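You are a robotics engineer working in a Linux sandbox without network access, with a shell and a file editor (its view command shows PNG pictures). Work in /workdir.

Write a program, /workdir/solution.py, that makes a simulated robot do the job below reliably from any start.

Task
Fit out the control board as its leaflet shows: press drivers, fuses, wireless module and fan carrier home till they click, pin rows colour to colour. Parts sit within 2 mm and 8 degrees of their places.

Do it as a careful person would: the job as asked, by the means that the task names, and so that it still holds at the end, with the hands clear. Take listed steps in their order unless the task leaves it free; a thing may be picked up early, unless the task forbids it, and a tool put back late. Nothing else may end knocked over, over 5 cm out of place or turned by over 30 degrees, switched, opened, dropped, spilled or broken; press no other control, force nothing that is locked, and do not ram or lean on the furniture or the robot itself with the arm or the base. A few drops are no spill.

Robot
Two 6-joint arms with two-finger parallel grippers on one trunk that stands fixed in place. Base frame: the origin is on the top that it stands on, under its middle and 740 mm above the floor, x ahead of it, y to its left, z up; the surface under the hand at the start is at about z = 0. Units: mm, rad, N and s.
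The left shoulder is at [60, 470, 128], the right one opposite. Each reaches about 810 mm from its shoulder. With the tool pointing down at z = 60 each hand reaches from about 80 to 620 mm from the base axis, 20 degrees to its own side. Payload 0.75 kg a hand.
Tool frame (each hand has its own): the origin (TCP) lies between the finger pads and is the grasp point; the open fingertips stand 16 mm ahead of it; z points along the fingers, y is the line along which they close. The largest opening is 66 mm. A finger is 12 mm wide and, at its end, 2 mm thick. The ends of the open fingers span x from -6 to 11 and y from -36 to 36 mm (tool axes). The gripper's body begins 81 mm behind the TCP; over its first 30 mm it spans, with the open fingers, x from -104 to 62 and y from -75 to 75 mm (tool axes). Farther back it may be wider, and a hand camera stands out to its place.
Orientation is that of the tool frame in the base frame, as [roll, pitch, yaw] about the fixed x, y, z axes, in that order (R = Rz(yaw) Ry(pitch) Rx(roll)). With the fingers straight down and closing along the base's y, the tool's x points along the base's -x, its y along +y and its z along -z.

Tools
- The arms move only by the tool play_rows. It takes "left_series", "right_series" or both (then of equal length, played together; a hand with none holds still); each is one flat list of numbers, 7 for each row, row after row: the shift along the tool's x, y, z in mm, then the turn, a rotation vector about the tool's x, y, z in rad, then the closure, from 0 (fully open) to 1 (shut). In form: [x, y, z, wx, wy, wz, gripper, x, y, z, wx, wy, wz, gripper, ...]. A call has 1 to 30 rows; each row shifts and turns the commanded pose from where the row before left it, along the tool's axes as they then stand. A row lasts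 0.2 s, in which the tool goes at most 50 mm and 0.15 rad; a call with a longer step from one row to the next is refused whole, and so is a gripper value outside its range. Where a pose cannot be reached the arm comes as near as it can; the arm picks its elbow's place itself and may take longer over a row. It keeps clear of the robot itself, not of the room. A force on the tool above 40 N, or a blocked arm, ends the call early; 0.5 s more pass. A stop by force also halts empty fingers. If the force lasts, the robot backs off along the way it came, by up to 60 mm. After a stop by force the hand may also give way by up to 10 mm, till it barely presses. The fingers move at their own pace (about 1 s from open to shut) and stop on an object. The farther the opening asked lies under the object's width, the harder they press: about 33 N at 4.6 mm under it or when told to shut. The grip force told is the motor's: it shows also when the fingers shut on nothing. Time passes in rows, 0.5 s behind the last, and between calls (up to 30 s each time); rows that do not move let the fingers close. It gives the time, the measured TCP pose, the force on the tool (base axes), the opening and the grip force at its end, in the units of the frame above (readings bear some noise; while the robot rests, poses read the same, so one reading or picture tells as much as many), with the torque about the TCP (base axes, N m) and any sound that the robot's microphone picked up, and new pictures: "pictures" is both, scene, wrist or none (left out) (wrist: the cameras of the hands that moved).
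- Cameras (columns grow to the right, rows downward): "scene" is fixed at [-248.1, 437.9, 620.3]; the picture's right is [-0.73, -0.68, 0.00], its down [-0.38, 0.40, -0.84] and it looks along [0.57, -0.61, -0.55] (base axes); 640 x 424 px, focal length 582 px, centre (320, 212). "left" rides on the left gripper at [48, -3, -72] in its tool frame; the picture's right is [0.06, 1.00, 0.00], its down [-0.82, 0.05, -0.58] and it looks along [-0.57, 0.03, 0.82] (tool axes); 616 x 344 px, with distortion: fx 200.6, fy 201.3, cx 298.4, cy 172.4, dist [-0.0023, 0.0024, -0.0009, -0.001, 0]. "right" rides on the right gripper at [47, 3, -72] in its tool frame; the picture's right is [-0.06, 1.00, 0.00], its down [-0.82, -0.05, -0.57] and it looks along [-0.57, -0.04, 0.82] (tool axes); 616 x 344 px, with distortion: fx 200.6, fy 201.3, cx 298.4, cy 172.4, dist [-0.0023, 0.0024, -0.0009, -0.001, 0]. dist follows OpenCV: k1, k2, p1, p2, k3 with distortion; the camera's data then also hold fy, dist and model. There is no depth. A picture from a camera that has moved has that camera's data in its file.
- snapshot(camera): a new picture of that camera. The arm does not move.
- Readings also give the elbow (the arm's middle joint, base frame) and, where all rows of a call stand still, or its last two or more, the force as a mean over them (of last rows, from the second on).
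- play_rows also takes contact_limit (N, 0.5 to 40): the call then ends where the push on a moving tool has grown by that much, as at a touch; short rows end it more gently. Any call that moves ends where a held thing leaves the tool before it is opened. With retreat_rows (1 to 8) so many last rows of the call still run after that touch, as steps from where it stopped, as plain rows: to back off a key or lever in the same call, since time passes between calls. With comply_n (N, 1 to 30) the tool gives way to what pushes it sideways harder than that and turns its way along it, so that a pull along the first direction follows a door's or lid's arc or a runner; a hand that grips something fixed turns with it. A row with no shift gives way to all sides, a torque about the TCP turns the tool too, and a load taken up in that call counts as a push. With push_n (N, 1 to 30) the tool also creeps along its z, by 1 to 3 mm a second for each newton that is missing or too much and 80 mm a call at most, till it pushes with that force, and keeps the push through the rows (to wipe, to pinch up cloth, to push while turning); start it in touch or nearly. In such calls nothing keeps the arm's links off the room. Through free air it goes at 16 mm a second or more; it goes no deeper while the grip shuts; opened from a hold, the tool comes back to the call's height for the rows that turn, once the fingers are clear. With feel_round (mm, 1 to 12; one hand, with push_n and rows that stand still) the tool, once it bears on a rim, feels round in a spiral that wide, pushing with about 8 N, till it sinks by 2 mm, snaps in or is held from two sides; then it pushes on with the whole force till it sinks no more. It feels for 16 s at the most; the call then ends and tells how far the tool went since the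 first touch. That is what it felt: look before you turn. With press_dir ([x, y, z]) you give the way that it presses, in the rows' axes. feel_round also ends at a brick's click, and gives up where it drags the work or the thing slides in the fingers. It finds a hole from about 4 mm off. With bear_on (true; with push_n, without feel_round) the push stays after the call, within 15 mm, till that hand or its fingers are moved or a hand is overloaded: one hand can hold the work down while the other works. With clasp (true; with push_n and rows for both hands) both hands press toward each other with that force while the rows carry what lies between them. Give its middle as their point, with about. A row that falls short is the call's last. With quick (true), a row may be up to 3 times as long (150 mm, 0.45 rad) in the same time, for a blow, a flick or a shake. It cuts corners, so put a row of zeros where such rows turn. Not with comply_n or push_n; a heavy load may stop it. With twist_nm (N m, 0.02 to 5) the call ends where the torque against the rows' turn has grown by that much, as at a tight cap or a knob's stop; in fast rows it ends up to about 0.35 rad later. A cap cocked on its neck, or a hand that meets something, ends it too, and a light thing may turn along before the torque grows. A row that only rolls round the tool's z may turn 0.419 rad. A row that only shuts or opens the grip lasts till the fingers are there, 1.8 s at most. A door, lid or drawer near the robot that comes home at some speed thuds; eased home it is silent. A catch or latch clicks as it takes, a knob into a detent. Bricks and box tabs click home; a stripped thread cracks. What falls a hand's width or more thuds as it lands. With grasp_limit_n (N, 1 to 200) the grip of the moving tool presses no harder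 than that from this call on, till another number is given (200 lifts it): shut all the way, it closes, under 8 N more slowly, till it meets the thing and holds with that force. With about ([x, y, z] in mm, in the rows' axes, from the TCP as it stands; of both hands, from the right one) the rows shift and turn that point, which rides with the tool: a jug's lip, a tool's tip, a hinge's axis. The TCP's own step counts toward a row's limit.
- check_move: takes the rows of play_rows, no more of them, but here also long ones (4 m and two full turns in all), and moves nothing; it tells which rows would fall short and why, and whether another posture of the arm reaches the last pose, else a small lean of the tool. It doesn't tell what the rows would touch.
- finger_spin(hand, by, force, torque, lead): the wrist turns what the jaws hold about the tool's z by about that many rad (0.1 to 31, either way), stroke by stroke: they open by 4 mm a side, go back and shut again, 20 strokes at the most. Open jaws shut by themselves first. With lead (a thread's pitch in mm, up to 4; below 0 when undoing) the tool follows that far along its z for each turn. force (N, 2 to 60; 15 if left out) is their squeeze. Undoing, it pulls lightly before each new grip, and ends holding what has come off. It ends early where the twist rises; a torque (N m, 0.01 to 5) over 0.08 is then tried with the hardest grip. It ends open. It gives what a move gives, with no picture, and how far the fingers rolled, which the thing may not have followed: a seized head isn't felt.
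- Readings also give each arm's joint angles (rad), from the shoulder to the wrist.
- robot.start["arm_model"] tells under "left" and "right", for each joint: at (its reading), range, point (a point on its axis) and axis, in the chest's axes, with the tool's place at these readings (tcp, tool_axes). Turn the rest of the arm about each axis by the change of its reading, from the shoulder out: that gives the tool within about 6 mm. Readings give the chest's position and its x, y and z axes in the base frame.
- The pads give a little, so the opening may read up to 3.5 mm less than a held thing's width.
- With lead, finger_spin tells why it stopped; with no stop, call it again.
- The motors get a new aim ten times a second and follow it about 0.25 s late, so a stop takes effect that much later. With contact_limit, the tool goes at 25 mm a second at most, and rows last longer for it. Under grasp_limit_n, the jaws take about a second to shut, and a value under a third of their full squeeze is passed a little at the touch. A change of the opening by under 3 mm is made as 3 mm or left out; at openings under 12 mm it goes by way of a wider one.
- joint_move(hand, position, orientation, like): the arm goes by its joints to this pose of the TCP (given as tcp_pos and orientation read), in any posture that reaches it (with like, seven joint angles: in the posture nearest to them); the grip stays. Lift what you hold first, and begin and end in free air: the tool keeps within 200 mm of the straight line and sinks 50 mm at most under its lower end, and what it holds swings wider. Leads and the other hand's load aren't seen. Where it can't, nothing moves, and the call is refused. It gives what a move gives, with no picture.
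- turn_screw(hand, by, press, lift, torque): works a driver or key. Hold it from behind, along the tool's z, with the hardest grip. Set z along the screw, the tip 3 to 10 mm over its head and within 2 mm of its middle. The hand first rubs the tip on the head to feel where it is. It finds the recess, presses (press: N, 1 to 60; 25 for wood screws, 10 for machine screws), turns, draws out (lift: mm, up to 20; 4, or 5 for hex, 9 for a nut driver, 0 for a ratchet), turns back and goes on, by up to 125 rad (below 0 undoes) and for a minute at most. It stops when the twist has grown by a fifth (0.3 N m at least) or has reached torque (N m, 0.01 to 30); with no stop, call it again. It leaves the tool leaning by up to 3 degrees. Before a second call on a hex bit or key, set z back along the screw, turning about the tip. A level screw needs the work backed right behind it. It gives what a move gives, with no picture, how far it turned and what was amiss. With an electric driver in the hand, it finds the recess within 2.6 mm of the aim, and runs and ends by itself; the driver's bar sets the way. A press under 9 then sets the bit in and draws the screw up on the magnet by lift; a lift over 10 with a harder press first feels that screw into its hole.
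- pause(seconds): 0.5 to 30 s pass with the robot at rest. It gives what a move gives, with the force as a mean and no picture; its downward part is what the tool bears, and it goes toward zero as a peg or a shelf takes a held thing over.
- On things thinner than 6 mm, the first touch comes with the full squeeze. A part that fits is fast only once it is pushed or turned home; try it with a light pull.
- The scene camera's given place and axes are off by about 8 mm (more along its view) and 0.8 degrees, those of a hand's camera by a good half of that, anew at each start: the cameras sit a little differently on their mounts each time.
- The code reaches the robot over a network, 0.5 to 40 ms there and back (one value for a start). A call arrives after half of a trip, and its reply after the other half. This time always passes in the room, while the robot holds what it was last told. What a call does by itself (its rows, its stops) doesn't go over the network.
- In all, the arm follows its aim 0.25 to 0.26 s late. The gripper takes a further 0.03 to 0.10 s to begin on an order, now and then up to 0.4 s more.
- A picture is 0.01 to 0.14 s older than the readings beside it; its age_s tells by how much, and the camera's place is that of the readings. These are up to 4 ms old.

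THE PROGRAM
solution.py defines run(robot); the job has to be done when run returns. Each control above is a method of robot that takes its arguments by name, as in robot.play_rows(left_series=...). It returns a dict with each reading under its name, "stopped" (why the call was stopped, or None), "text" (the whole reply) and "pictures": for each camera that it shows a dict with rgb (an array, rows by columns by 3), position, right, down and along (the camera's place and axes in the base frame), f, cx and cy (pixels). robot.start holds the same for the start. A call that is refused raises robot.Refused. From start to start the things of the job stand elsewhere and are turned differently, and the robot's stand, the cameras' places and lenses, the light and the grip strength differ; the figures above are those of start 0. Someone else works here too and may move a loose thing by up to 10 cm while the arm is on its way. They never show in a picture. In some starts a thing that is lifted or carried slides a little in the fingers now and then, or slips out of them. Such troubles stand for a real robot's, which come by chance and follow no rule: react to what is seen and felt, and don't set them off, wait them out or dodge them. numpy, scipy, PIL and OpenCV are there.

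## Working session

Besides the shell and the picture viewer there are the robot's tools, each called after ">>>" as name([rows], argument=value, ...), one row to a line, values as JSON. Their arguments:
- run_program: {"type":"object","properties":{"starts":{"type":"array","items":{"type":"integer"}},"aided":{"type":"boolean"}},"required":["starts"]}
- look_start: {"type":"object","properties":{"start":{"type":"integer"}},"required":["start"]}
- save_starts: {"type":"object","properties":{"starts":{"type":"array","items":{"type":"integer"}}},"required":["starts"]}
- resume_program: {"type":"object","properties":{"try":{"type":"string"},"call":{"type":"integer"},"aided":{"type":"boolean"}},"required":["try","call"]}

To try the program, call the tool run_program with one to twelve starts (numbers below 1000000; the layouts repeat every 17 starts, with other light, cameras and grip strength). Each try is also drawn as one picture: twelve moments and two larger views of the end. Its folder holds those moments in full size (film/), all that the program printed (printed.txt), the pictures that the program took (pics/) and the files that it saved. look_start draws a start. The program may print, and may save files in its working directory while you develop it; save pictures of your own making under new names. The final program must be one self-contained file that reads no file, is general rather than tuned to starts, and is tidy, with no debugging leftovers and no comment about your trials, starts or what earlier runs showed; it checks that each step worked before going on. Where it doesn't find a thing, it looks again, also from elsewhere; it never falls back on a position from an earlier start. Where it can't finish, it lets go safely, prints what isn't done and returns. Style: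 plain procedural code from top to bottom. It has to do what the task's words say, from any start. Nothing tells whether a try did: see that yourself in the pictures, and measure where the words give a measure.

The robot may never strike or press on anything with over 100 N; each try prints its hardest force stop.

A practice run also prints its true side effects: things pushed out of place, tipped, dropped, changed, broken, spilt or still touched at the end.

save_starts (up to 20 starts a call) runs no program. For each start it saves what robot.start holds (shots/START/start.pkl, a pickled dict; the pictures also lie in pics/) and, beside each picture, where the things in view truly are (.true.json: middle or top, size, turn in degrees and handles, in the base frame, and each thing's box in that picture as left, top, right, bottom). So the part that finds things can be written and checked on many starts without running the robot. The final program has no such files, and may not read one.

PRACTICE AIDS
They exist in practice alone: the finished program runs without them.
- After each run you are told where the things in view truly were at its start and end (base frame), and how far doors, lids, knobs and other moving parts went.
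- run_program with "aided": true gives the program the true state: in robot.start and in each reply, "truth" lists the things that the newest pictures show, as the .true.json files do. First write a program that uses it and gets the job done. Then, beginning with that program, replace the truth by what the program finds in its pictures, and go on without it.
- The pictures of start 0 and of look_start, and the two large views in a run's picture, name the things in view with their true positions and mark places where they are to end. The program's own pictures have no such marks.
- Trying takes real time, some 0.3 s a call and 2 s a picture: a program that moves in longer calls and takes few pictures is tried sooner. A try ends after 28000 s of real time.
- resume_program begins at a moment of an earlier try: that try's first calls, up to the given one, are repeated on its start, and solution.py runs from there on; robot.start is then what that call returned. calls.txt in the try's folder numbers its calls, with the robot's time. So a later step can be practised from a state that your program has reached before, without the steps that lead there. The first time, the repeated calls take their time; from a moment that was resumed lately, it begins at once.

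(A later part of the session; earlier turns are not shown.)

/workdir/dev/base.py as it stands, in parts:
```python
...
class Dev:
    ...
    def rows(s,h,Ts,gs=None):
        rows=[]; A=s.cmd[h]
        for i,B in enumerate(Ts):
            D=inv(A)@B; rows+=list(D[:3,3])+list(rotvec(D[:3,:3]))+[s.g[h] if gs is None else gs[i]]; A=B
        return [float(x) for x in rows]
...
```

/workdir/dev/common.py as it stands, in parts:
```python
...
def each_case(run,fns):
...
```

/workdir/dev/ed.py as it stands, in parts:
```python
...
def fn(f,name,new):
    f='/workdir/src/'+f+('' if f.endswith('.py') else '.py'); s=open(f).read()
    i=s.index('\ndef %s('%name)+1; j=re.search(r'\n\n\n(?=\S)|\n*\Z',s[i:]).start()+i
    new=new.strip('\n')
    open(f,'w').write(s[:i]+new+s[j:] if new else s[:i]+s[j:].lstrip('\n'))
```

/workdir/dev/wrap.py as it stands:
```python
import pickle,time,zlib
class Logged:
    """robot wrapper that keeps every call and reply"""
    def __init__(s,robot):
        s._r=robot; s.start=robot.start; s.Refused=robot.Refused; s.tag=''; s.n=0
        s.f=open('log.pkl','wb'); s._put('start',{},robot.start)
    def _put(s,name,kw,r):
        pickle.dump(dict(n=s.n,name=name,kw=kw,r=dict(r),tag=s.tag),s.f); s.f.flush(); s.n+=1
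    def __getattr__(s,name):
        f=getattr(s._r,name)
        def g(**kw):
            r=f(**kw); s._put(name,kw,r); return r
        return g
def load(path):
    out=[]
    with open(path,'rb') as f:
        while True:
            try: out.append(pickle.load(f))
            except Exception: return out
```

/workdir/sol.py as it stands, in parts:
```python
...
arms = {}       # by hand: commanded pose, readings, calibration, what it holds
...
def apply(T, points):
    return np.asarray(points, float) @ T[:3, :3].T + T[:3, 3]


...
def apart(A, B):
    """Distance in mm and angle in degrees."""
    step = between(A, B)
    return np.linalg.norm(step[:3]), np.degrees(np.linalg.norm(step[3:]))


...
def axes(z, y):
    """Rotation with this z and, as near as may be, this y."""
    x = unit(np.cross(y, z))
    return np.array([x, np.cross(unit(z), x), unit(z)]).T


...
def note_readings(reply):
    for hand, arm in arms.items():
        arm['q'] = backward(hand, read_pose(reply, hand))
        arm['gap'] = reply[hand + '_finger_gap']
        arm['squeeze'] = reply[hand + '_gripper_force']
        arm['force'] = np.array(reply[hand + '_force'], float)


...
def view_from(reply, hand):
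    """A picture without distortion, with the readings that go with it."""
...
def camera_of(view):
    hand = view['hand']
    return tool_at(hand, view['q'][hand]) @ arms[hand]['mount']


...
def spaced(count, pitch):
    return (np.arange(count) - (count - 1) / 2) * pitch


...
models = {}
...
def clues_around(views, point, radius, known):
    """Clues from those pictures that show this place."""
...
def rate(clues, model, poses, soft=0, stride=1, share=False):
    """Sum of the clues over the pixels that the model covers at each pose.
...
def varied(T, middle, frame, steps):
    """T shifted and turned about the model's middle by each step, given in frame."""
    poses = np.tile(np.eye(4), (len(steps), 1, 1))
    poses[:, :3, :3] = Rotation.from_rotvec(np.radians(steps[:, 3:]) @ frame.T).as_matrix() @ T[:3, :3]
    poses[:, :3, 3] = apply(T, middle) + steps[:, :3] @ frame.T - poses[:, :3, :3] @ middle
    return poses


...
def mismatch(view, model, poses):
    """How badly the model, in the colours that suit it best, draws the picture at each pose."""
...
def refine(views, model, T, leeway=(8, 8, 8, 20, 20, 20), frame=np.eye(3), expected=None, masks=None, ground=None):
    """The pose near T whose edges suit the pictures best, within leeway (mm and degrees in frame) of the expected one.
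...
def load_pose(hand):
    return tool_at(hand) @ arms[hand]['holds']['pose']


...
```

```bash
cd /workdir; cat src/e_find.py src/f_plan.py src/g_survey.py
```

```text
# ---------------------------------------------------------------- the table as a map

CELL, MAP_LOW, MAP_SHAPE = 2.0, np.array([-120.0, -680.0]), (420, 680)
UNSEEN = 105.0      # height taken for what no picture shows to be lower


def height_map(names):
    """Height of the top of these things in each cell."""
    heights = np.zeros(MAP_SHAPE, np.float32)
    hulls = [corners for name in names for corners in apply(things[name]['pose'], corners_of(model_of(name)['boxes']))]
    for corners in sorted(hulls, key=lambda each: each[:, 2].max()):
        outline = cv2.convexHull(((corners[:, 1::-1] - MAP_LOW[::-1]) * 8 / CELL).astype(np.int32))
        cv2.fillConvexPoly(heights, outline, float(corners[:, 2].max()), shift=3)
    return heights


def on_map(grid, points):
    cells = np.clip(np.round((points[..., :2] - MAP_LOW) / CELL).astype(int), 0, np.array(MAP_SHAPE) - 1)
    return grid[cells[..., 0], cells[..., 1]]


def from_above(view, image, z):
    """An image of this view laid on the map at height z."""
    plane = np.array([[0, CELL, MAP_LOW[0]], [CELL, 0, MAP_LOW[1]], [0, 0, z], [0, 0, 1]])
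    H = view['K'] @ inv(camera_of(view))[:3] @ plane
    depth = H[2, 0] * np.arange(MAP_SHAPE[1]) + H[2, 1] * np.arange(MAP_SHAPE[0])[:, None] + H[2, 2]
    laid = cv2.warpPerspective(image.astype(np.float32), H, MAP_SHAPE[::-1], flags=cv2.INTER_LINEAR | cv2.WARP_INVERSE_MAP)
    return laid * (depth > 20)


def disc(radius):
    return cv2.getStructuringElement(cv2.MORPH_ELLIPSE, (2 * int(radius / CELL) + 1,) * 2)


def hover(model, poses, ground):
    """How far the model is above the ground at each pose."""
    points = np.vstack([model['points'][::5], model['hull']]) @ poses[:, :3, :3].transpose(0, 2, 1)
    points += poses[:, None, :3, 3]
    return (points[..., 2] - on_map(ground, points)).min(1)


def ground_map():
    """Heights on which a loose part may rest, a little inside the edges of board and tray."""
    return cv2.erode(height_map(['board', 'tray']), disc(2))


def map_clutter(views):
    """Heights of all that is neither table nor a known thing: no picture shows the table behind it."""
    levels = [60, 45, 30, 20, 12, 6]
    free = np.zeros((len(levels),) + MAP_SHAPE, bool)
    for view in views:
        known = clear_of(view, things) == 0
        plain = blur(np.maximum(likeness(view, whole(view))[TABLE], known), 1.0) * unhidden(view)
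        free |= np.array([from_above(view, plain, z) > 0.6 for z in levels])
    heights = np.full(MAP_SHAPE, UNSEEN, np.float32)
    for z, seen in zip(levels, free):
        heights[seen] = z if z > levels[-1] else 0
    link['clutter'] = cv2.morphologyEx(heights, cv2.MORPH_OPEN, disc(4))


# ---------------------------------------------------------------- finding the things

PARTS = ('blue', 'gold', 'red', 'yellow', 'module')


def merit(clues, model, T):
    """Sum of the clues for this pose, and their mean less what is left unexplained around it."""
    total, count = rate(clues, model, T[None], share=True)
    rims = [np.zeros(1)]
    for clue in clues:
        outside = np.ones(clue['free'].shape, np.uint8)
        fill_hull(outside, clue['K'], apply(clue['to_camera'] @ T, model['hull']))
        away = cv2.distanceTransform(outside, cv2.DIST_L2, 3)
        rims.append(clue['maps'][TABLE][(away > 2) & (away < 7) & (clue['free'] > 0)])
    return total[0], total[0] / (count[0] + 30) + 0.5 * min(np.concatenate(rims).mean() + 0.25, 0)


def middle_of(name):
    return apply(things[name]['pose'], model_of(name)['middle'])


def rough_clues(views, known=()):
    return [clue_from(view, whole(view), known) for view in map(halved, views)]


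def find_large(clues, kind, xs, ys, yaws):
    """The best pose of a large thing that stands on the table."""
    model, poses = models[kind], spread_out(models[kind], [np.eye(3)], xs, ys, yaws)
    poses = distinct(poses, rate(clues, model, poses, 3, 16), 3, 40, 45)
    poses = np.array([climb(clues, model, T, [10, 10, 0.1, 0.1, 0.1, 8], [3, 3, 1.5, 1.5, 1.5]) for T in poses])
    return poses[rate(clues, model, poses, 1.5).argmax()]


def find_surroundings(views):
    """The leaflets and the extruder, which the hands have to stay clear of."""
    for name in ('leaflet', 'second leaflet'):
        clues = rough_clues(views, things)
        T = find_large(clues, 'leaflet', np.arange(480, 800, 15), np.arange(-400, 600, 30), (-10, 0, 10))
        if merit(clues, models['leaflet'], T)[1] > 0.3:
            things[name] = dict(kind='leaflet', pose=T)
    T = find_large(clues, 'nuts', np.arange(180, 440, 8), np.arange(280, 560, 8), (0,))
    print('   nuts', T[:3, 3].round(), np.round(merit(clues, models['nuts'], T), 2))  # DEBUG
    if merit(clues, models['nuts'], T)[1] > 0.1:
        things['extruder'] = dict(kind='extruder', pose=shift(*T[:2, 3], 0))


def nearest_views(views, point, count):
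    """The pictures that show this place largest, clear of the fingers."""
    def size(view):
        p = apply(inv(camera_of(view)), point)
        uv = (pixels(view['K'], p) + 12 * np.array([[1, 1], [1, -1], [-1, 1], [-1, -1]])).astype(np.float32)
        return cv2.remap(unhidden(view), uv[None], None, cv2.INTER_NEAREST).mean() * (p[2] > 30) / (p @ p)

    sizes = np.array([size(view) for view in views])
    return [views[i] for i in np.argsort(sizes)[-count:] if sizes[i] > 0]


def oddness(views, z):
    """For each cell at height z, the share of the pictures in which table and known things fail to explain it."""
    odd, weights = np.zeros(MAP_SHAPE, np.float32), np.zeros(MAP_SHAPE, np.float32)
    for view in views:
        weight = unhidden(view) * (250 / np.linalg.norm(rays(view, whole(view), 1), axis=2) / camera_of(view)[2, 3]) ** 2
        strange = 1 - usualness(likeness(view, whole(view)), backdrop(view, whole(view), things))
        odd += from_above(view, strange * weight, z)
        weights += from_above(view, weight, z)
    return (odd + 0.03) / (weights + 0.06)


def find_carrier(views):
    """Look for a bar of the carrier's size that stands out at the height of its deck."""
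    odd, best = blur(oddness(views, 31), 2.5), 0.35
    poses = spread_out(models['carrier'], [np.eye(3)], np.arange(60, 560, 10), np.arange(-560, 400, 10), np.arange(0, 180, 10))
    lines = [on_map(odd, np.c_[np.full(9, x), spaced(9, 20), np.zeros(9), np.ones(9)] @ poses.transpose(0, 2, 1)).mean(1)
             for x in (-45, -10, 10, 45)]
    contrast = np.minimum(lines[1], lines[2]) - np.maximum(lines[0], lines[3])
    for start in distinct(poses, contrast, 5, 70, 180):
        near, clearness = nearest_views(views, start[:3, 3], 3), contrast[(poses == start).all((1, 2))].max()
        if near and clearness > 0.15:
            T, quality = follow_carrier(near, start, others('fan carrier'))
            print('   carrier', T[:2, 3].round(), round(clearness, 2), round(quality, 2))  # DEBUG
            if quality > 0.15 and quality + clearness > best:
                things['fan carrier'], best = dict(kind='carrier', pose=T), quality + clearness


def follow_carrier(views, T, known):
    """The carrier's pose near T, and how well both the whole and its fan agree with the pictures."""
    model, clues = models['carrier'], clues_around(views, T[:3, 3], 120, known)
    T = refine(views, model, climb(clues, model, T, [5, 5, 5, 2, 2, 3], [3, 3, 1.5, 1.5, 1.5, 0]))
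    total, count = rate(clues, models['fan'], T[None], share=True)
    print('   fan', round(total[0] / (count[0] + 30), 2), round(count[0]))  # DEBUG
    return T, min(merit(clues, model, T)[1], 2 * total[0] / (count[0] + 30))


def odds_of(model, poses):
    """A factor up to 1 for each pose, the lower the less it is like a way in which the part rests."""
    off = np.degrees(np.arccos(np.clip(poses[:, 2, :3] @ np.array(model['rests'])[:, 2].T, -1, 1)))
    return np.array(model['odds'])[off.argmin(1)] - 0.008 * np.minimum(off.min(1), 15)


def first_guesses(clues, kind, point, ground, reach):
    """The best few resting poses near point, with the best for each way to rest, and the highest score."""
    model = models[kind]
    steps = spaced(2 * int(reach / 4) + 1, 4.0)
    poses = spread_out(model, model['rests'], point[0] + steps, point[1] + steps, np.arange(0, 360, 20))
    poses[:, 2, 3] -= np.minimum(hover(model, poses, ground), 0)
    scores = rate(clues, model, poses, 1.5, 4) * odds_of(model, poses)
    best = distinct(poses, scores, 6, 10, 35)
    for rest in np.split(np.arange(len(poses)), len(model['rests'])):
        T = poses[rest[scores[rest].argmax()]]
        best += [] if any((T == U).all() for U in best) else [T]
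    return best, scores.max()


def laid_down(model, T, ground):
    """The nearest pose in which the part rests on a level ground."""
    up = max((R[2] for R in model['rests']), key=lambda each: each @ T[2, :3])
    R = T[:3, :3] @ Rotation.align_vectors([T[2, :3]], [up])[0].as_matrix()
    T = pose(R, apply(T, model['middle']) - R @ model['middle'])
    return shift(0, 0, -hover(model, T[None], ground)[0]) @ T


def locate(views, clues, kind, guesses, ground, before=None):
    """The pose of a loose part, with its merit: from among these guesses or, rather, near where it was before."""
    def resting(poses):
        return -np.minimum((hover(model, poses, ground) / 0.8) ** 2, 25)

    def likely(poses):
        return resting(poses) / 2 + 100 * odds_of(model, poses)

    model, known, found = models[kind], [] if before is None else [before], []
    poses = np.array([climb(clues, model, T, [2, 2, 1.5, 8, 8, 10], [1.5] * 3 + [0] * 3, trust=likely) for T in guesses])
    scores = rate(clues, model, poses) * odds_of(model, poses)
    good = scores >= min(0.6 * scores.max(), scores.max())
    for T in distinct(poses[good], scores[good], 7, 4, 20) + known:
        T = climb(clues, model, T, [1, 1, 1, 5, 5, 5], [0] * 5, trust=resting)
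        level = climb(clues, model, laid_down(model, T, ground), [1.5, 1.5, 0, 0, 0, 4], [1.5, 0, 0, 0])
        found.append((refine(views, model, level, (8, 8, 0.7, 0.3, 0.3, 20)), 1.0))
        uneven = np.ptp(on_map(ground, apply(T, model['middle'] + 1.2 * (model['hull'] - model['middle'])))) > 1
        found.append((refine(views, model, T, ground=ground), 1.0 if uneven else 0.8))
    poses, odds = map(np.array, zip(*found))
    merits = np.array([merit(clues, model, T) for T in poses])
    odds *= odds_of(model, poses) + resting(poses) / 200
    odds += [0.04 * any(apart(T, U)[1] < 20 for U in known) for T in poses]
    best = (merits[:, 0] * odds ** np.sign(merits[:, 0]) - 0.35 * sum(mismatch(view, model, poses) for view in views)).argmax()
    link['found'] = (poses, merits, odds)  # DEBUG
    return poses[best], merits[best]


def odd_spots(views, count):
    """Places where something of a part's size stands out from the table and the known things."""
    low, high = (blur(odd ** 3, 2.5) - 1.4 * blur(odd ** 3, 9) for odd in (oddness(views, 9), oddness(views, 22)))
    hidden = (link['clutter'] == UNSEEN) | (height_map(things) > 60)
    bulky = cv2.morphologyEx(link['clutter'], cv2.MORPH_OPEN, disc(20)) > 0
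    odd = np.maximum(low, 0.9 * high) * (blur(hidden.astype(np.float32), 14) < 0.25) * ~bulky
    cells = np.argwhere((odd == cv2.dilate(odd, disc(12))) & (odd > 0.03))
    cells = cells[np.argsort(-odd[tuple(cells.T)])[:count]]
    return np.c_[cells * CELL + MAP_LOW, np.where(low > 0.9 * high, 9.0, 20.0)[tuple(cells.T)]]


def find_parts(views, wanted, least):
    """Give each of these names a part of its kind that matches the pictures at least this well."""
    known, ground, found = list(things), ground_map(), []
    map_clutter(views)
    for point in odd_spots(views, len(wanted) + 6):
        near = nearest_views(views, point, 3)
        clues = clues_around(near, point, 34, known)
        starts = {kind: first_guesses(clues, kind, point, ground, 5) for kind in PARTS}
        for kind in sorted(PARTS, key=lambda each: -starts[each][1])[:2]:
            if starts[kind][1] > 0:
                found.append((kind, *locate(near, clues, kind, starts[kind][0], ground)))
    taken = []
    for kind, T, (total, quality) in sorted(found, key=lambda each: -each[2][0] * abs(each[2][1])):
        middle = apply(T, models[kind]['middle'])
        names = [name for name in wanted if name not in things and JOBS[name][0] == kind]
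        if quality > least and all(np.linalg.norm(middle - other) > 12 for other in taken):
            taken.append(middle)
            things.update({name: dict(kind=kind, pose=T, quality=quality) for name in names[:1]})
    map_clutter(views)
# ---------------------------------------------------------------- ways

BODY = np.array([[x * scale, y * scale, z] for z, scale in ((-81, 0.5), (-81, 1), (-120, 1), (-160, 0.7), (-230, 0.5))
                 for x, y in ((62, 0), (62, 35), (40, 75), (0, 75), (-40, 75), (-70, 50), (-104, 35), (-104, 0))])
BODY = np.vstack([BODY, BODY * [1, -1, 1]])


def obstacles(skip=()):
    """Height maps of all but these things, grown for the fingers (tight, roomy) and for the hand."""
    heights = np.maximum(height_map([name for name in things if name not in skip]), link['clutter'])
    for x, y, radius in ((0, 0, 45), (60, 470, 80), (60, -470, 80)):
        cell = ((np.array([x, y]) - MAP_LOW) / CELL).astype(int)
        cv2.circle(heights, (int(cell[1]), int(cell[0])), int(radius / CELL), 400, -1)
    return [cv2.dilate(heights, disc(radius)) for radius in (2, 6, 16)]


def finger_points(gap):
    corners = np.concatenate([finger_corners(gap, sign) for sign in (1, -1)], axis=1)
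    points = np.vstack([np.linspace(near, far, count) for near, far, count in zip(corners, corners[1:], (11, 4, 4))])
    return np.vstack([points, (points + np.roll(points, 2, axis=1)) / 2 * [1, 0, 1] + points * [0, 1, 0]]).reshape(-1, 3)


def headroom(poses, points, heights):
    """Least height over the map of these points at each pose."""
    placed = points @ poses[:, :3, :3].transpose(0, 2, 1) + poses[:, None, :3, 3]
    return (placed[..., 2] - on_map(heights, placed)).min(1)


def room_for(hand, poses, maps):
    """Least height of the hand and its load over the obstacles at each pose; passing close by counts as a few mm."""
    points, load = np.vstack([BODY, finger_points(arms[hand]['gap'])]), arms[hand]['holds']
    if load:
        points = np.vstack([points, apply(load['pose'], models[load['kind']]['points'][::10])])
    return np.min([np.maximum(headroom(np.array(poses), points, heights), least)
                   for heights, least in zip(maps, (-np.inf, -12, -4))], axis=0)


def backed(T, distance):
    return T @ shift(0, 0, -distance)


def travel(hand, T, **options):
    """Go to T by the shortest way that clears everything by 20 mm, or by less only close to its ends."""
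    def drawn_back(U, lift, tuck):
        return shift(*(tuck * unit([60 - U[0, 3], 470 * SIDE[hand] - U[1, 3], 0]) + lift * UP)) @ U

    maps, here, ways = obstacles(), tool_at(hand), []
    ends = np.minimum(room_for(hand, [here, T], maps) - 1, 20)
    for lift, tuck in itertools.product((0, 40, 90, 150), (0, 70, 150)):
        level = max(here[2, 3], T[2, 3]) + lift
        via = [drawn_back(U, share * (level - U[2, 3]), share * tuck) for U, share in
               ((here, 0.3), (here, 1), (T, 1), (T, 0.3))] if lift else []
        if all(joint_room(hand, U) > 0.02 for U in via) and (lift or not tuck):
            stations = [joints_for(hand, U) for U in via + [T]]
            poses = np.array([tool_at(hand, q) for a, b in zip([arms[hand]['q']] + stations, stations)
                              for q in np.linspace(a, b, 2 + int(np.abs(b - a).max() / 0.05))])
            far = np.clip(np.linalg.norm(poses[:, None, :3, 3] - poses[[0, -1], :3, 3], axis=2) / 50 - 0.2, 0, 1)
            room = room_for(hand, poses, maps)
            lack = max(((ends + (20 - ends) * far).min(1) - room).max(), 0)
            if room.min() > ends.min() - 20:
                ways.append((lack + (lift + tuck) / 100, stations))
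            if lack == 0:
                break
    if not ways:
        raise Setback('no free way')
    stations = min(ways, key=lambda each: each[0])[1]
    reply = swing(hand, stations, **options)
    if apart(tool_at(hand), T)[0] > 8 and not reply['stopped']:
        reply = swing(hand, stations[-1:], **options)
    if reply['stopped']:
        glide(hand, shift(0, 0, 40) @ tool_at(hand))
        raise Bump('the %s hand has met something' % hand)
    if apart(tool_at(hand), T)[0] > 15:
        raise Setback('the %s hand did not get there' % hand)
    return reply


def park(hand):
    T = pose(turn('y', 180), [200, 330 * SIDE[hand], 200])
    if apart(tool_at(hand), T)[0] > 30:
        travel(hand, T)


# ---------------------------------------------------------------- grips

# Closing axis, height of the middle on the part, width, how far the fingertips' leading corners pass the middle, use:
# 'seat' from the part's top, 'pass' from elsewhere so that the top stays free, 'move' only to move it.
DRIVER_GRIPS = [(1, 11, 11.2, 3, 'seat'), (0, 11, 14.9, 3, 'seat'), (0, 1.5, 20.3, 4.5, 'pass'),
                (1, 1.5, 15.3, 5, 'pass'), (0, 11, 14.9, 3, 'move'), (2, 5.5, 23, 3, 'move')]
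FUSE_GRIPS = [(0, 7, 4.85, 3, 'seat'), (1, 6, 19, 2, 'pass'), (0, 6, 4.85, 3, 'move'), (2, 3, 18.5, 2, 'move')]
ANY_USE = ['seat', 'pass', 'move']
GRIPS = dict(blue=DRIVER_GRIPS, gold=DRIVER_GRIPS, red=FUSE_GRIPS, yellow=FUSE_GRIPS,
             module=[(0, 3, 25.4, 1.5, 'seat'), (1, 3, 20.2, 1.5, 'seat'), (1, 2, 20.2, 5, 'pass'), (0, 2, 25.4, 5, 'pass'),
                     (1, 6.5, 13.6, 1.3, 'move'), (2, 1.2, 14.4, 3, 'move')],
             carrier=[(0, 35, 39.8, 3.5, 'seat'), (1, 35, 39.8, 3.5, 'move')])


def grips_on(kind, T=None):
    """Ways to hold a part: from its top, and from above as it lies at T."""
    for rank, (axis, height, width, depth, use) in enumerate(GRIPS[kind]):
        closing = np.eye(3)[axis]
        if use == 'seat':
            ways = [(lean, rot(np.radians(lean) * closing) @ -UP) for lean in ((0,) if T is None else (0, 15, -15, 28, -28))]
        elif T is not None and abs(T[2, axis]) < 0.6:
            down = unit(T[2, axis] * closing - T[2, :3])
            ways = [(lean, rot(np.radians(lean) * closing) @ down) for lean in (0, 12, -12, 25, -25, 38, -38)]
        else:
            continue
        for (lean, way), flip, less in itertools.product(ways, (1, -1), (0,) if T is None else (0, 0.35, 0.7)):
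            if T is None or T[2, :3] @ way < -0.7:
                reach = depth * (1 - less) - 5 * np.tan(np.radians(abs(lean)))
                tool = pose(axes(way, flip * closing), height * UP + reach * way) @ inv(TIP)
                yield dict(tool=tool, axis=axis, width=width, middle=height * UP,
                           use='move' if use == 'pass' and way[2] < -0.3 else use,
                           cost=rank + abs(lean) / 8 + 3 * less * depth)


def grip_cost(hand, grip, T, maps, spare):
    """How awkward it is to come down into this grip, opened by spare on each side; inf if it cannot be done."""
    tool = T @ grip['tool']
    poses = np.array([backed(tool, distance) for distance in (0, 8, 20, 45)])
    reach = min(joint_room(hand, U) for U in poses[[0, -1]])
    fingers = np.vstack([finger_points(grip['width'] + 2 * spare), finger_points(grip['width'])[:8]])
    body = headroom(poses, BODY, maps[2]).min()
    if reach < 0.03 or body < -6 or headroom(poses, fingers, maps[0]).min() < 0.2:
        return np.inf
    return (grip['cost'] + 4 * (headroom(poses[:1], fingers, maps[1])[0] < 0.2) + max(15 - body, 0) / 3
            + 20 * max(0.2 - reach, 0) + 2 * (5 - spare))


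def meetings(left, right, place):
    """Poses of a part at place in which the two hands can hold it by these grips, with their costs."""
    span = unit(left[:3, 2] - right[:3, 2])
    down = left[:3, 2] + right[:3, 2]
    own = axes(down if np.linalg.norm(down) > 0.5 else -left[:3, 0] - right[:3, 0], span)
    for azimuth, lean, roll in itertools.product((0, 25, -25, 50, -50), (0, -25, 25), (0, 15, -15)):
        T = pose(turn('z', azimuth) @ turn('y', lean) @ turn('x', roll) @ axes(-UP, [0, -1, 0]) @ own.T, place)
        reach = min(joint_room('left', T @ left), joint_room('right', T @ right), joint_room('right', T @ backed(right, 45)))
        if reach > 0.1:
            yield 10 * max(0.5 - reach, 0) + (abs(azimuth) + abs(lean) + abs(roll)) / 40, T
# ---------------------------------------------------------------- looking round

# Camera places for the first look: x, y, and the side and steepness from which the camera looks.
LOOKS = {'left': [(200, 100, 180, 75), (250, 440, 180, 65), (300, 220, 90, 75), (300, 300, 30, 75), (400, 160, 0, 90),
                  (350, -20, 0, 90)],
         'right': [(200, -40, 180, 90), (300, -330, 180, 75), (300, -220, 130, 75), (300, -220, 90, 75), (400, -160, 0, 90)]}
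BOARD_SIDES = [(180, 50), (270, 60), (90, 80), (225, 80), (135, 65), (315, 70), (180, 80)]
TRAY_SIDES = [(180, 50), (90, 60), (0, 80), (135, 80), (45, 70), (225, 70), (180, 80)]


def look_from(hand, T):
    """A list with the picture from T; empty if the hand does not get there, or has met something near there before."""
    if any(apart(T, U)[0] < 100 for U in link['blocked']):
        return []
    try:
        park(OTHER[hand])
        return [view_from(travel(hand, T, pictures='wrist'), hand)]
    except Bump:
        link['blocked'].append(T)
    except Setback:
        pass
    return []


def look_round(stray=0):
    """Pictures of the whole table, from places up to stray mm beside the usual ones."""
    views = []
    for hand in SIDE:
        open_to(hand, 66)
        for x, y, azimuth, elevation in LOOKS[hand]:
            dx, dy, dz, da = link['random'].uniform(-stray, stray, 4)
            T = looking_at(hand, (x + dx, y + dy, 250 - abs(dz)), 0, azimuth + da / 2, elevation)
            if joint_room(hand, T) < 0.05 or room_for(hand, [T], obstacles())[0] < 25:
                T = looking_at(hand, (x, y, 250), 0, azimuth, elevation)
            views += look_from(hand, T)
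    return views


def look_closely(hand, point, distance, sides, count):
    """Pictures of point from the first of these sides that the hand can get to."""
    views, maps = [], obstacles()
    for azimuth, elevation in sides:
        T = looking_at(hand, point, distance, azimuth, elevation, 15)
        if len(views) < count and joint_room(hand, T) > 0.1 and room_for(hand, [T], maps)[0] > 20:
            views += look_from(hand, T)
    return views


def look_at_fixtures():
    return (look_closely('right', things['board']['pose'][:3, 3], 180, BOARD_SIDES, 4)
            + look_closely('left', things['tray']['pose'][:3, 3], 180, TRAY_SIDES, 4))


def sightings_in(views):
    found = []
    for view, name in itertools.product(views, ('board', 'tray')):
        model, T, mask = models[name], things[name]['pose'], unhidden(view)
        if sighting(view, name, T, mask):
            clues = rough_clues([view])
            T = refine([view], model, climb(clues, model, T, [12, 12, 8, 2, 2, 4], [3, 3, 2, 2, 1.1, 1.1, 1.1, 0]))
            if merit(clues, model, T)[1] > 0.3:
                found.append(sighting(view, name, T, mask))
    return [seen for seen in found if seen]


def unfinished():
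    return [name for name in JOBS if not things.get(name, {}).get('seated')]


def find_loose_things(views, least=0.08):
    """Find anew all that is not yet seated."""
    wanted = unfinished()
    for name in wanted:
        things.pop(name, None)
    if 'fan carrier' in wanted:
        find_carrier(views)
    find_parts(views, [name for name in wanted if name != 'fan carrier'], least)


def survey():
    """Calibrate the arms on board and tray, and find everything."""
    views = look_round()
    for hand in SIDE:
        own = [view for view in views if view['hand'] == hand]
        calibrate_mount(hand, own)
        arms[hand]['table'] = table_colour(own)
    clues = rough_clues(views)
    for name in ('board', 'tray'):
        things[name] = dict(kind=name, pose=find_large(clues, name, np.arange(150, 470, 20), np.arange(-340, 300, 20),
                                                      np.arange(-60, 61, 15)))
    del clues
    sightings = sightings_in(views)
    calibrate_arms(sightings)
    find_surroundings(views)
    map_clutter(views)
    close = look_at_fixtures()
    calibrate_arms(sightings + sightings_in(close))
    find_loose_things(views + close)


def loose(kind=None):
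    """Names of the parts, of one kind or of all, that lie about."""
    return [name for name in unfinished() if name in things and kind in (None, JOBS[name][0])]


def search(kind, stray):
    """Look round again, and ever more closely till a part of this kind is found; straying far, always closely."""
    views = look_round(stray)
    find_loose_things(views)
    if not loose(kind) or stray > 50:
        views += look_at_fixtures()
        find_loose_things(views)
    if not loose(kind) or stray > 50:
        for point in odd_spots(views, 6):
            sides = [(azimuth, 65) for azimuth in link['random'].permutation(np.arange(0, 360, 30))]
            views += look_closely('left' if point[1] > 0 else 'right', point, 140, sides, 1)
        find_loose_things(views, -0.05)
```

```bash
cd /workdir; cat dev_solution.py; cat dev/devrun.py 2>/dev/null || cat devrun.py; cat dev/common.py; cat dev/ed.py; cat mk.sh fin.sh
```

```text
import sys; sys.path[:0]=['/workdir','/workdir/dev']
import devrun
def run(robot): devrun.full(robot)
import sys; sys.path[:0]=['/workdir','/workdir/dev']
import sol
from sol import *
from wrap import Logged
import pickle,time
np.set_printoptions(precision=2,suppress=True,linewidth=170)
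def save_state(tag):
    R=link['robot']; pickle.dump((arms,things,link['clutter'],R.n-1),open(f'state_{tag}.pkl','wb')); print('STATE',tag,'call',R.n-1)
def load_state(robot,path):
    R=Logged(robot); a,t,c,n=pickle.load(open(path,'rb')); link.update(robot=R,random=np.random.default_rng(0),clutter=c,clicks=0,misses=0,doubtful=[],blocked=[]); arms.update(a); things.update(t); note_readings(robot.start); return R
def show(truth=None):
    for n in things:
        T=things[n]['pose']; print('  ',n,middle_of(n),'tilt %.0f'%np.degrees(np.arccos(T[2,2])),'q %.2f'%things[n].get('quality',0))
def hook(name,attempt):
    R=link['robot']; R.tag=name; print('==',name,attempt,'call',R.n-1,'cpu %.0f'%time.process_time(),flush=True)
    pickle.dump((arms,things,link['clutter'],R.n-1),open(f'state_{R.n-1}.pkl','wb'))
    if name=='driver X' and attempt==0 and not link['doubtful']: show()
def full(robot):
    so=sys.stdout; sys.stdout=open('dev.txt','w',buffering=1)
    import cases; R=Logged(robot); cases.install(R,'cases.pkl'); link['hook']=hook; sol.run(R)
    import resource; print('cpu %.0f mem %.0f'%(time.process_time(),resource.getrusage(0).ru_maxrss/1e3)); sys.stdout=so
import sys; sys.path[:0]=['/workdir','/workdir/dev']
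import sol
from sol import *
import pickle,types,time,os,json
from wrap import load
np.set_printoptions(precision=2,suppress=True,linewidth=170)
RUNS=['007_start0','007_start3']+['008_start%d'%s for s in(4,5,6,8,9,13,14,16)]
def tile(ims,cols,name):
    h=max(i.shape[0] for i in ims); w=max(i.shape[1] for i in ims)
    ims=[cv2.copyMakeBorder(np.ascontiguousarray(i),0,h-i.shape[0],0,w-i.shape[1],cv2.BORDER_CONSTANT) for i in ims]
    while len(ims)%cols: ims.append(np.zeros_like(ims[0]))
    cv2.imwrite(name,np.vstack([np.hstack(ims[i:i+cols]) for i in range(0,len(ims),cols)]))
def open_run(run):
    L=load(f'/workdir/runs/{run}/log.pkl'); begin(types.SimpleNamespace(start=L[0]['r'])); V=[]
    for e in L[1:]:
        if 'left_tcp_pos' in e['r']: note_readings(e['r'])
        for h in e['r'].get('pictures') or {}:
            if h in SIDE: v=view_from(e['r'],h); v['tag']=e['tag']; v['n']=e['n']; V.append(v)
    return L,V
def overlay(view,model,T,sc=3,pad=10,win=None,label=''):
    win=window(view,model,T,pad) if win is None else win
    if win[2]-win[0]<2 or win[3]-win[1]<2: return np.zeros((10,10,3),np.uint8)
    lab,z=render(view,model,T,win,sc)
    im=cv2.resize(np.ascontiguousarray(view['rgb'][win[1]:win[3],win[0]:win[2],::-1]),None,fx=sc,fy=sc,interpolation=cv2.INTER_CUBIC)
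    e=np.zeros(lab.shape,bool); e[:,:-1]|=lab[:,1:]!=lab[:,:-1]; e[:-1]|=lab[1:]!=lab[:-1]
    im[e]=(im[e]*0.45+np.array([255,255,0])*0.55).astype(np.uint8); im=np.ascontiguousarray(im[::-1,::-1])
    cv2.putText(im,label,(2,12),0,0.4,(0,255,255),1); return im
def open_state(run,tag='survey'):
    L,V=open_run(run); a,t,c,n=pickle.load(open(f'/workdir/runs/{run}/state_{tag}.pkl','rb')); arms.update(a); things.update(t); link['clutter']=c
    return L,V
def jac(hand,q):
    T=forward(hand,q); R=T[:3,:3]; cols=[]
    for k in range(6):
        s=between(T,forward(hand,q+1e-5*np.eye(6)[k]))/1e-5; cols.append(np.r_[R@s[:3]/1000,R@s[3:]])
    return np.array(cols).T
def open_resumed(run,state):
    L=load(f'/workdir/runs/{run}/log.pkl'); a,t,c,n=pickle.load(open(state,'rb')); arms.update(a); things.clear(); things.update(t); link.update(clutter=c,random=np.random.default_rng(0)); V=[]
    for e in L[1:]:
        if 'left_tcp_pos' in e['r']: note_readings(e['r'])
        for h in e['r'].get('pictures') or {}:
            if h in SIDE: v=view_from(e['r'],h); v['tag']=e['tag']; v['n']=e['n']; V.append(v)
    return L,V
import copy
R18=['018_start%d'%s for s in(0,3,6,7,14,16)]
def each_case(run,fns):
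    L=load(f'/workdir/runs/{run}/log.pkl'); C=load(f'/workdir/runs/{run}/cases.pkl')
    if not models: build_models()
    for c in C:
        if c['fn'] not in fns: continue
        def back(a):
            if isinstance(a,dict) and 'VIEW' in a:
                k=a['VIEW']; j=k
                while 'left_tcp_pos' not in L[j]['r']: j-=1
                note_readings(L[j]['r']); v=view_from(L[k]['r'],a['hand']); v['n']=k; return v
            if isinstance(a,list): return [back(b) for b in a]
            return a
        arms.update(copy.deepcopy(c['arms'])); args=[back(a) for a in c['args']]
        arms.update(copy.deepcopy(c['arms'])); things.clear(); things.update(copy.deepcopy(c['things']))
        link.update(random=np.random.default_rng(0),clutter=c.get('clutter',np.zeros(MAP_SHAPE)).astype(np.float32))
        yield c,args,L
WORD=dict(blue='blue',gold='gold',red='red',yellow='yellow',module='wireless',carrier='carrier')
def true_of(L,n,kind,p,near=0):
    for k in sorted(range(max(n-near,0),min(n+near+1,len(L))),key=lambda k:abs(k-n)):
        tr=[x for x in L[k]['r'].get('truth') or [] if WORD[kind] in x['name']]
        if tr: return min(tr,key=lambda x:np.linalg.norm(np.array(x['centre'])-p))
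def tilt_of(T): return np.degrees(np.arccos(np.clip(T[2,2],-1,1)))
def yaw_of(T):
    R=T[:3,:3]@turn('z',-90); return np.degrees(np.arctan2(R[1,0],R[0,0]))
import re
def sub(f,a,b):
    f='/workdir/src/'+f+('' if f.endswith('.py') else '.py'); s=open(f).read(); assert s.count(a)==1,(f,a,s.count(a)); open(f,'w').write(s.replace(a,b))
def fn(f,name,new):
    f='/workdir/src/'+f+('' if f.endswith('.py') else '.py'); s=open(f).read()
    i=s.index('\ndef %s('%name)+1; j=re.search(r'\n\n\n(?=\S)|\n*\Z',s[i:]).start()+i
    new=new.strip('\n')
    open(f,'w').write(s[:i]+new+s[j:] if new else s[:i]+s[j:].lstrip('\n'))
cd /workdir; python - <<'P'
import glob
open('sol.py','w').write('\n\n'.join(open(f).read().rstrip('\n')+'\n' for f in sorted(glob.glob('src/[a-z]_*.py'))))
P
cd /workdir; sh mk.sh; grep -v '# DEBUG' sol.py > final.py; python -c "import final"
```

```bash
cd /workdir/dev; cat t66.py; echo -----; cat t68.py; echo -----; cat t69.py; echo ----; cat t70.py; echo ----; cat check.py; ls /workdir/runs | tail -30; df -h /workdir
```

```text
from common import *
run=sys.argv[1]; ims=[]; k=0
for c,args,L in each_case(run,['close_on']):
    if args[0]!='right' or not arms['left']['holds'] or c['n']<int(sys.argv[2]): continue
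    saved=copy.deepcopy(arms)
    pics=[j for j in range(c['n']) if 'right' in (L[j]['r'].get('pictures') or {})][-2:]
    T=None
    for j in pics:
        note_readings(L[j]['r']); v=view_from(L[j]['r'],'right'); m=models[arms['left']['holds']['kind']]
        T0=load_pose('left'); T=see_offered(v,T0 if T is None else T); print(j,(inv(tool_at('right'))@T)[:3,3]-(inv(tool_at('right'))@T0)[:3,3],tool_at('right')[:3,2],tool_at('left')[:3,2],arms['left']['q'],arms['right']['q'])
        p=pixels(v['K'],apply(inv(camera_of(v))@T0,m['middle'])).astype(int); win=np.clip(np.r_[p-[100,70],p+[100,70]],0,[616,344,616,344])
        ims+=[overlay(v,m,inv(camera_of(v))@U,2,win=win) for U in (T0,T)]
    k+=1
    if k==int(sys.argv[3]): break
tile(ims,2,'/workdir/v/a.png')
-----
# flip evidence in the hand, labelled by the truth or by the chain of later decisions
from common import *
import glob,io,contextlib
part=int(sys.argv[1]); rows=[]
runs=[p.split('/')[-2] for p in sorted(glob.glob('/workdir/runs/*/cases.pkl'),reverse=True) if '/018' not in p and '/019' not in p]
for run in runs[part::2]:
    for c,args,L in each_case(run,['see_load']):
        hand=args[0]; h=arms[hand]['holds']; m=models[h['kind']]
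        if h['kind'] in SYMMETRIC or (hand=='right' and len(args)<3): continue
        a=c['after'][0][hand]['holds']; flipped=apart(a['pose'],h['pose'])[1]>90
        T=tool_at(hand)@a['pose']; t=true_of(L,c['n'],h['kind'],apply(T,m['middle']),1)
        ok=None
        if t and abs(T[2,1])<0.8: ok=abs((yaw_of(T)-t['yaw']+180)%360-180)<60
        views=args[1:]; feats=[]
        for v in views:
            P=[T,T@HALF_TURN]
            if len(views)>1 and v is views[1]: P=[refine([v],m,U,(3,0.4,3,1,1,1),tool_at(hand)[:3,:3]) for U in P]
            cl=clues_around([v],apply(T,m['middle']),m['radius']+12,list(things))
            r=rate(cl,m,np.array(P)); mm=mismatch(v,m,P)
            U=inv(camera_of(v))@P[0]; win=window(v,m,U,2); face,_=render(v,m,U,win,1); g=(m['group'][face]-1)//3; free=cut(unhidden(v),win)>0; rgb=cut(v['rgb'],win)/arms[v['hand']]['table']
            cols=[(int(((g==k)&free).sum()),rgb[(g==k)&free].mean(0) if ((g==k)&free).any() else np.zeros(3)) for k in(0,1,3,4)]
            feats.append(dict(r=r,mm=mm,cols=cols))
        rows.append(dict(run=run,n=c['n'],hand=hand,kind=h['kind'],axis=h['axis'],flipped=flipped,ok=ok,f=feats))
pickle.dump(rows,open(f'flip{part}.pkl','wb'))
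-----
import pickle,numpy as np
np.set_printoptions(precision=2,suppress=True,linewidth=170)
R=pickle.load(open('flip0.pkl','rb'))+pickle.load(open('flip1.pkl','rb'))
for key in sorted({(r['hand'],r['kind'],r['axis']) for r in R}):
    S=[r for r in R if (r['hand'],r['kind'],r['axis'])==key]
    print(key,len(S),'flipped',sum(r['flipped'] for r in S),'labelled',sum(r['ok'] is not None for r in S),'wrong',sum(r['ok']==False for r in S))
    sg=np.array([-1 if r['ok']==False else 1 for r in S])
    for i in range(len(S[0]['f'])):
        print('    view',i,'colour',np.percentile(sg*[r['f'][i]['r'][0]-r['f'][i]['r'][1] for r in S],[0,5,25,50,100]).round(),'edges',np.percentile(sg*[r['f'][i]['mm'][1]-r['f'][i]['mm'][0] for r in S],[0,5,25,50,100]).round())
    print('    sum',np.percentile(sg*[sum(f['r'][0]-f['r'][1] for f in r['f']) for r in S],[0,5,25,50,100]).round(),np.percentile(sg*[sum(f['r'][0]-f['r'][1]+0.35*(f['mm'][1]-f['mm'][0]) for f in r['f']) for r in S],[0,5,25,50,100]).round())
print([(r['run'],r['n'],r['hand'],r['kind'],r['ok']) for r in R if r['flipped'] and '176' not in r['run']])
----
from common import *
M=pickle.load(open('more2_0.pkl','rb'))+pickle.load(open('more2_1.pkl','rb')); build_models(); part=int(sys.argv[1]); rows=[]
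for run in sorted({d['run'] for d in M})[part::2]:
    ds={d['n']:d for d in M if d['run']==run and d['kind'] not in SYMMETRIC}
    for c,(name,views),L in each_case(run,['relocate']):
        d=ds.get(c['n'])
        if not d or d['name']!=name: continue
        ok=[x for x in d['C'] if x['ok'] and x['type'][1]=='2']
        if not ok: continue
        x=max(ok,key=lambda x:x['merit'][0]-0.35*x['mm'].sum()); m=models[d['kind']]
        r=rate(clues_around(views,middle_of(name),36,others(name)),m,np.array([x['pose'],x['pose']@HALF_TURN]))
        rows.append((run,c['n'],d['kind'],len(views),int(r[0]-r[1]),d['truth']['tilt'],x['pose'][2,1].round(1)))
pickle.dump(rows,open(f'way{part}.pkl','wb'))
----
from common import *
import glob,re
for d in sorted(glob.glob(f'/workdir/runs/{sys.argv[1]}_start*'),key=lambda p:int(p.split('start')[-1])):
    L=load(d+'/log.pkl'); seat={}
    for e in L:
        for x in e['r'].get('truth') or []:
            if 'centre' in x and 'driver' in x['name'] and 24<x['centre'][2]<29 and x['centre'][1]<-20 and x.get('tilt',0)<30 and e['tag'] in('wireless module','fan carrier'):
                seat[round(x['centre'][1]/6)]=(x['name'][0],int(x['centre'][1]),int(x['centre'][2]),int(x['yaw']),x.get('tilt'))
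    txt=open(d+('/dev.txt' if os.path.exists(d+'/dev.txt') else '/printed.txt')).read().split('\n')
    ev=[l for l in txt if l and not l.startswith((' ','==','cpu'))]
    cnt=lambda w:sum(w in l for l in txt)
    print(d.split('/')[-1],len(L),sorted(set(seat.values()),key=lambda s:-s[1]),'over',cnt(' over '),'p25',cnt('push 25'),'setdown',cnt('set down'),'thud',cnt('thud'),ev,[l.split()[-1] for l in txt if 'nuts' in l])
021_start15
022_start101
022_start102
023_start0
023_start10
023_start12
023_start8
024_start19
024_start22
024_start25
024_start26
024_start29
024_start32
025_start22
026_start22
027_start22
028_start170
028_start171
028_start172
028_start173
028_start174
028_start175
029_start174
030_start174
031_start172
031_start173
031_start176
031_start177
031_start178
031_start179
Filesystem      Size  Used Avail Use% Mounted on
/dev/vda        252G  9.4G   72G  12% /
```

```bash
cd /workdir; cp -r src src_031; cd dev; cat > e1.py <<'EOF'
from ed import *
fn('h_work','see_offered','''
def see_offered(view, T):
    """The left hand's load as the right camera sees it, near T; its distance is taken from the arms."""
    model, expected = models[arms['left']['holds']['kind']], load_pose('left')
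    middle, camera = apply(expected, model['middle']), camera_of(view)
    frame = axes(middle - camera[:3, 3], camera[:3, 0])
    steps = np.array(list(itertools.product(spaced(9, 1.2), spaced(9, 1.2), [0], [0], [0], [0])))
    tried = varied(expected, model['middle'], frame, steps)
    scores = rate(clues_around([view], middle, model['radius'] + 12, list(things)), model, tried, 0.7, 2)
    poses = [refine([view], model, U, (3, 3, 0.7, 1.5, 1.5, 1.5), frame, expected) for U in (T, tried[scores.argmax()])]
    poses = [U for U in poses if apart(U, expected)[0] < 7] or [expected]
    return poses[mismatch(view, model, poses).argmin()]
''')
EOF
cp ../sol.py sol_old.py; python e1.py; sh ../mk.sh
cat > t71.py <<'EOF'
from common import *
import glob,sol_old
sol_old.arms=arms; sol_old.things=things; sol_old.link=link; sol_old.models=models
part=int(sys.argv[1]); rows=[]
runs=[p.split('/')[-2] for p in sorted(glob.glob('/workdir/runs/*/cases.pkl'),reverse=True) if int(p.split('/')[-2][:3])>=24]
for run in runs[part::2]:
  for c,args,L in each_case(run,['close_on']):
    if args[0]!='right' or not arms['left']['holds']: continue
    pics=[j for j in range(c['n']) if 'right' in (L[j]['r'].get('pictures') or {})][-2:]
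    T=U=None
    for j in pics:
        note_readings(L[j]['r']); v=view_from(L[j]['r'],'right'); m=models[arms['left']['holds']['kind']]
        T0=load_pose('left'); T=see_offered(v,T0 if T is None else T); U=sol_old.see_offered(v,T0 if U is None else U)
    rows.append((run,c['n'],arms['left']['holds']['kind'],apart(T,T0)[0],apart(U,T0)[0],apart(T,U)[0]))
pickle.dump(rows,open(f'off{part}.pkl','wb'))
EOF
(python t71.py 0 & python t71.py 1; wait) 2>&1 | tail; python - <<'EOF'
import pickle,numpy as np
R=pickle.load(open('off0.pkl','rb'))+pickle.load(open('off1.pkl','rb'))
print(len(R),np.percentile([r[3] for r in R],[50,90,99,100]))
for r in R:
    if r[5]>0.7 or r[3]>4: print(r[:3],np.round(r[3:],1))
EOF
```

```text
122 [1.03800319 2.44523184 3.12636983 5.62684731]
('028_start175', 211, 'red') [1.3 2.  0.8]
('031_start176', 296, 'module') [ 0.5 41.1 41. ]
('031_start176', 304, 'module') [ 0.4 51.1 51. ]
('031_start176', 353, 'module') [ 0.5 18.4 18.1]
('031_start176', 364, 'module') [ 0.6 40.2 39.9]
('031_start176', 415, 'module') [ 0.8 39.5 38.8]
('031_start176', 426, 'module') [ 1.  50.7 50.2]
('031_start176', 479, 'module') [ 1.7 30.3 28.9]
('031_start176', 488, 'module') [5.6 5.6 0.2]
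('031_start176', 539, 'module') [1.4 3.6 4. ]
('031_start176', 550, 'module') [2.1 0.7 1.4]
('031_start176', 600, 'module') [ 0.7 39.6 39. ]
('031_start176', 611, 'module') [ 0.3 46.1 45.8]
('031_start176', 668, 'module') [ 0.3 39.7 39.4]
('031_start176', 679, 'module') [ 0.5 43.3 43. ]
('031_start172', 37, 'blue') [1.4 1.  1. ]
```

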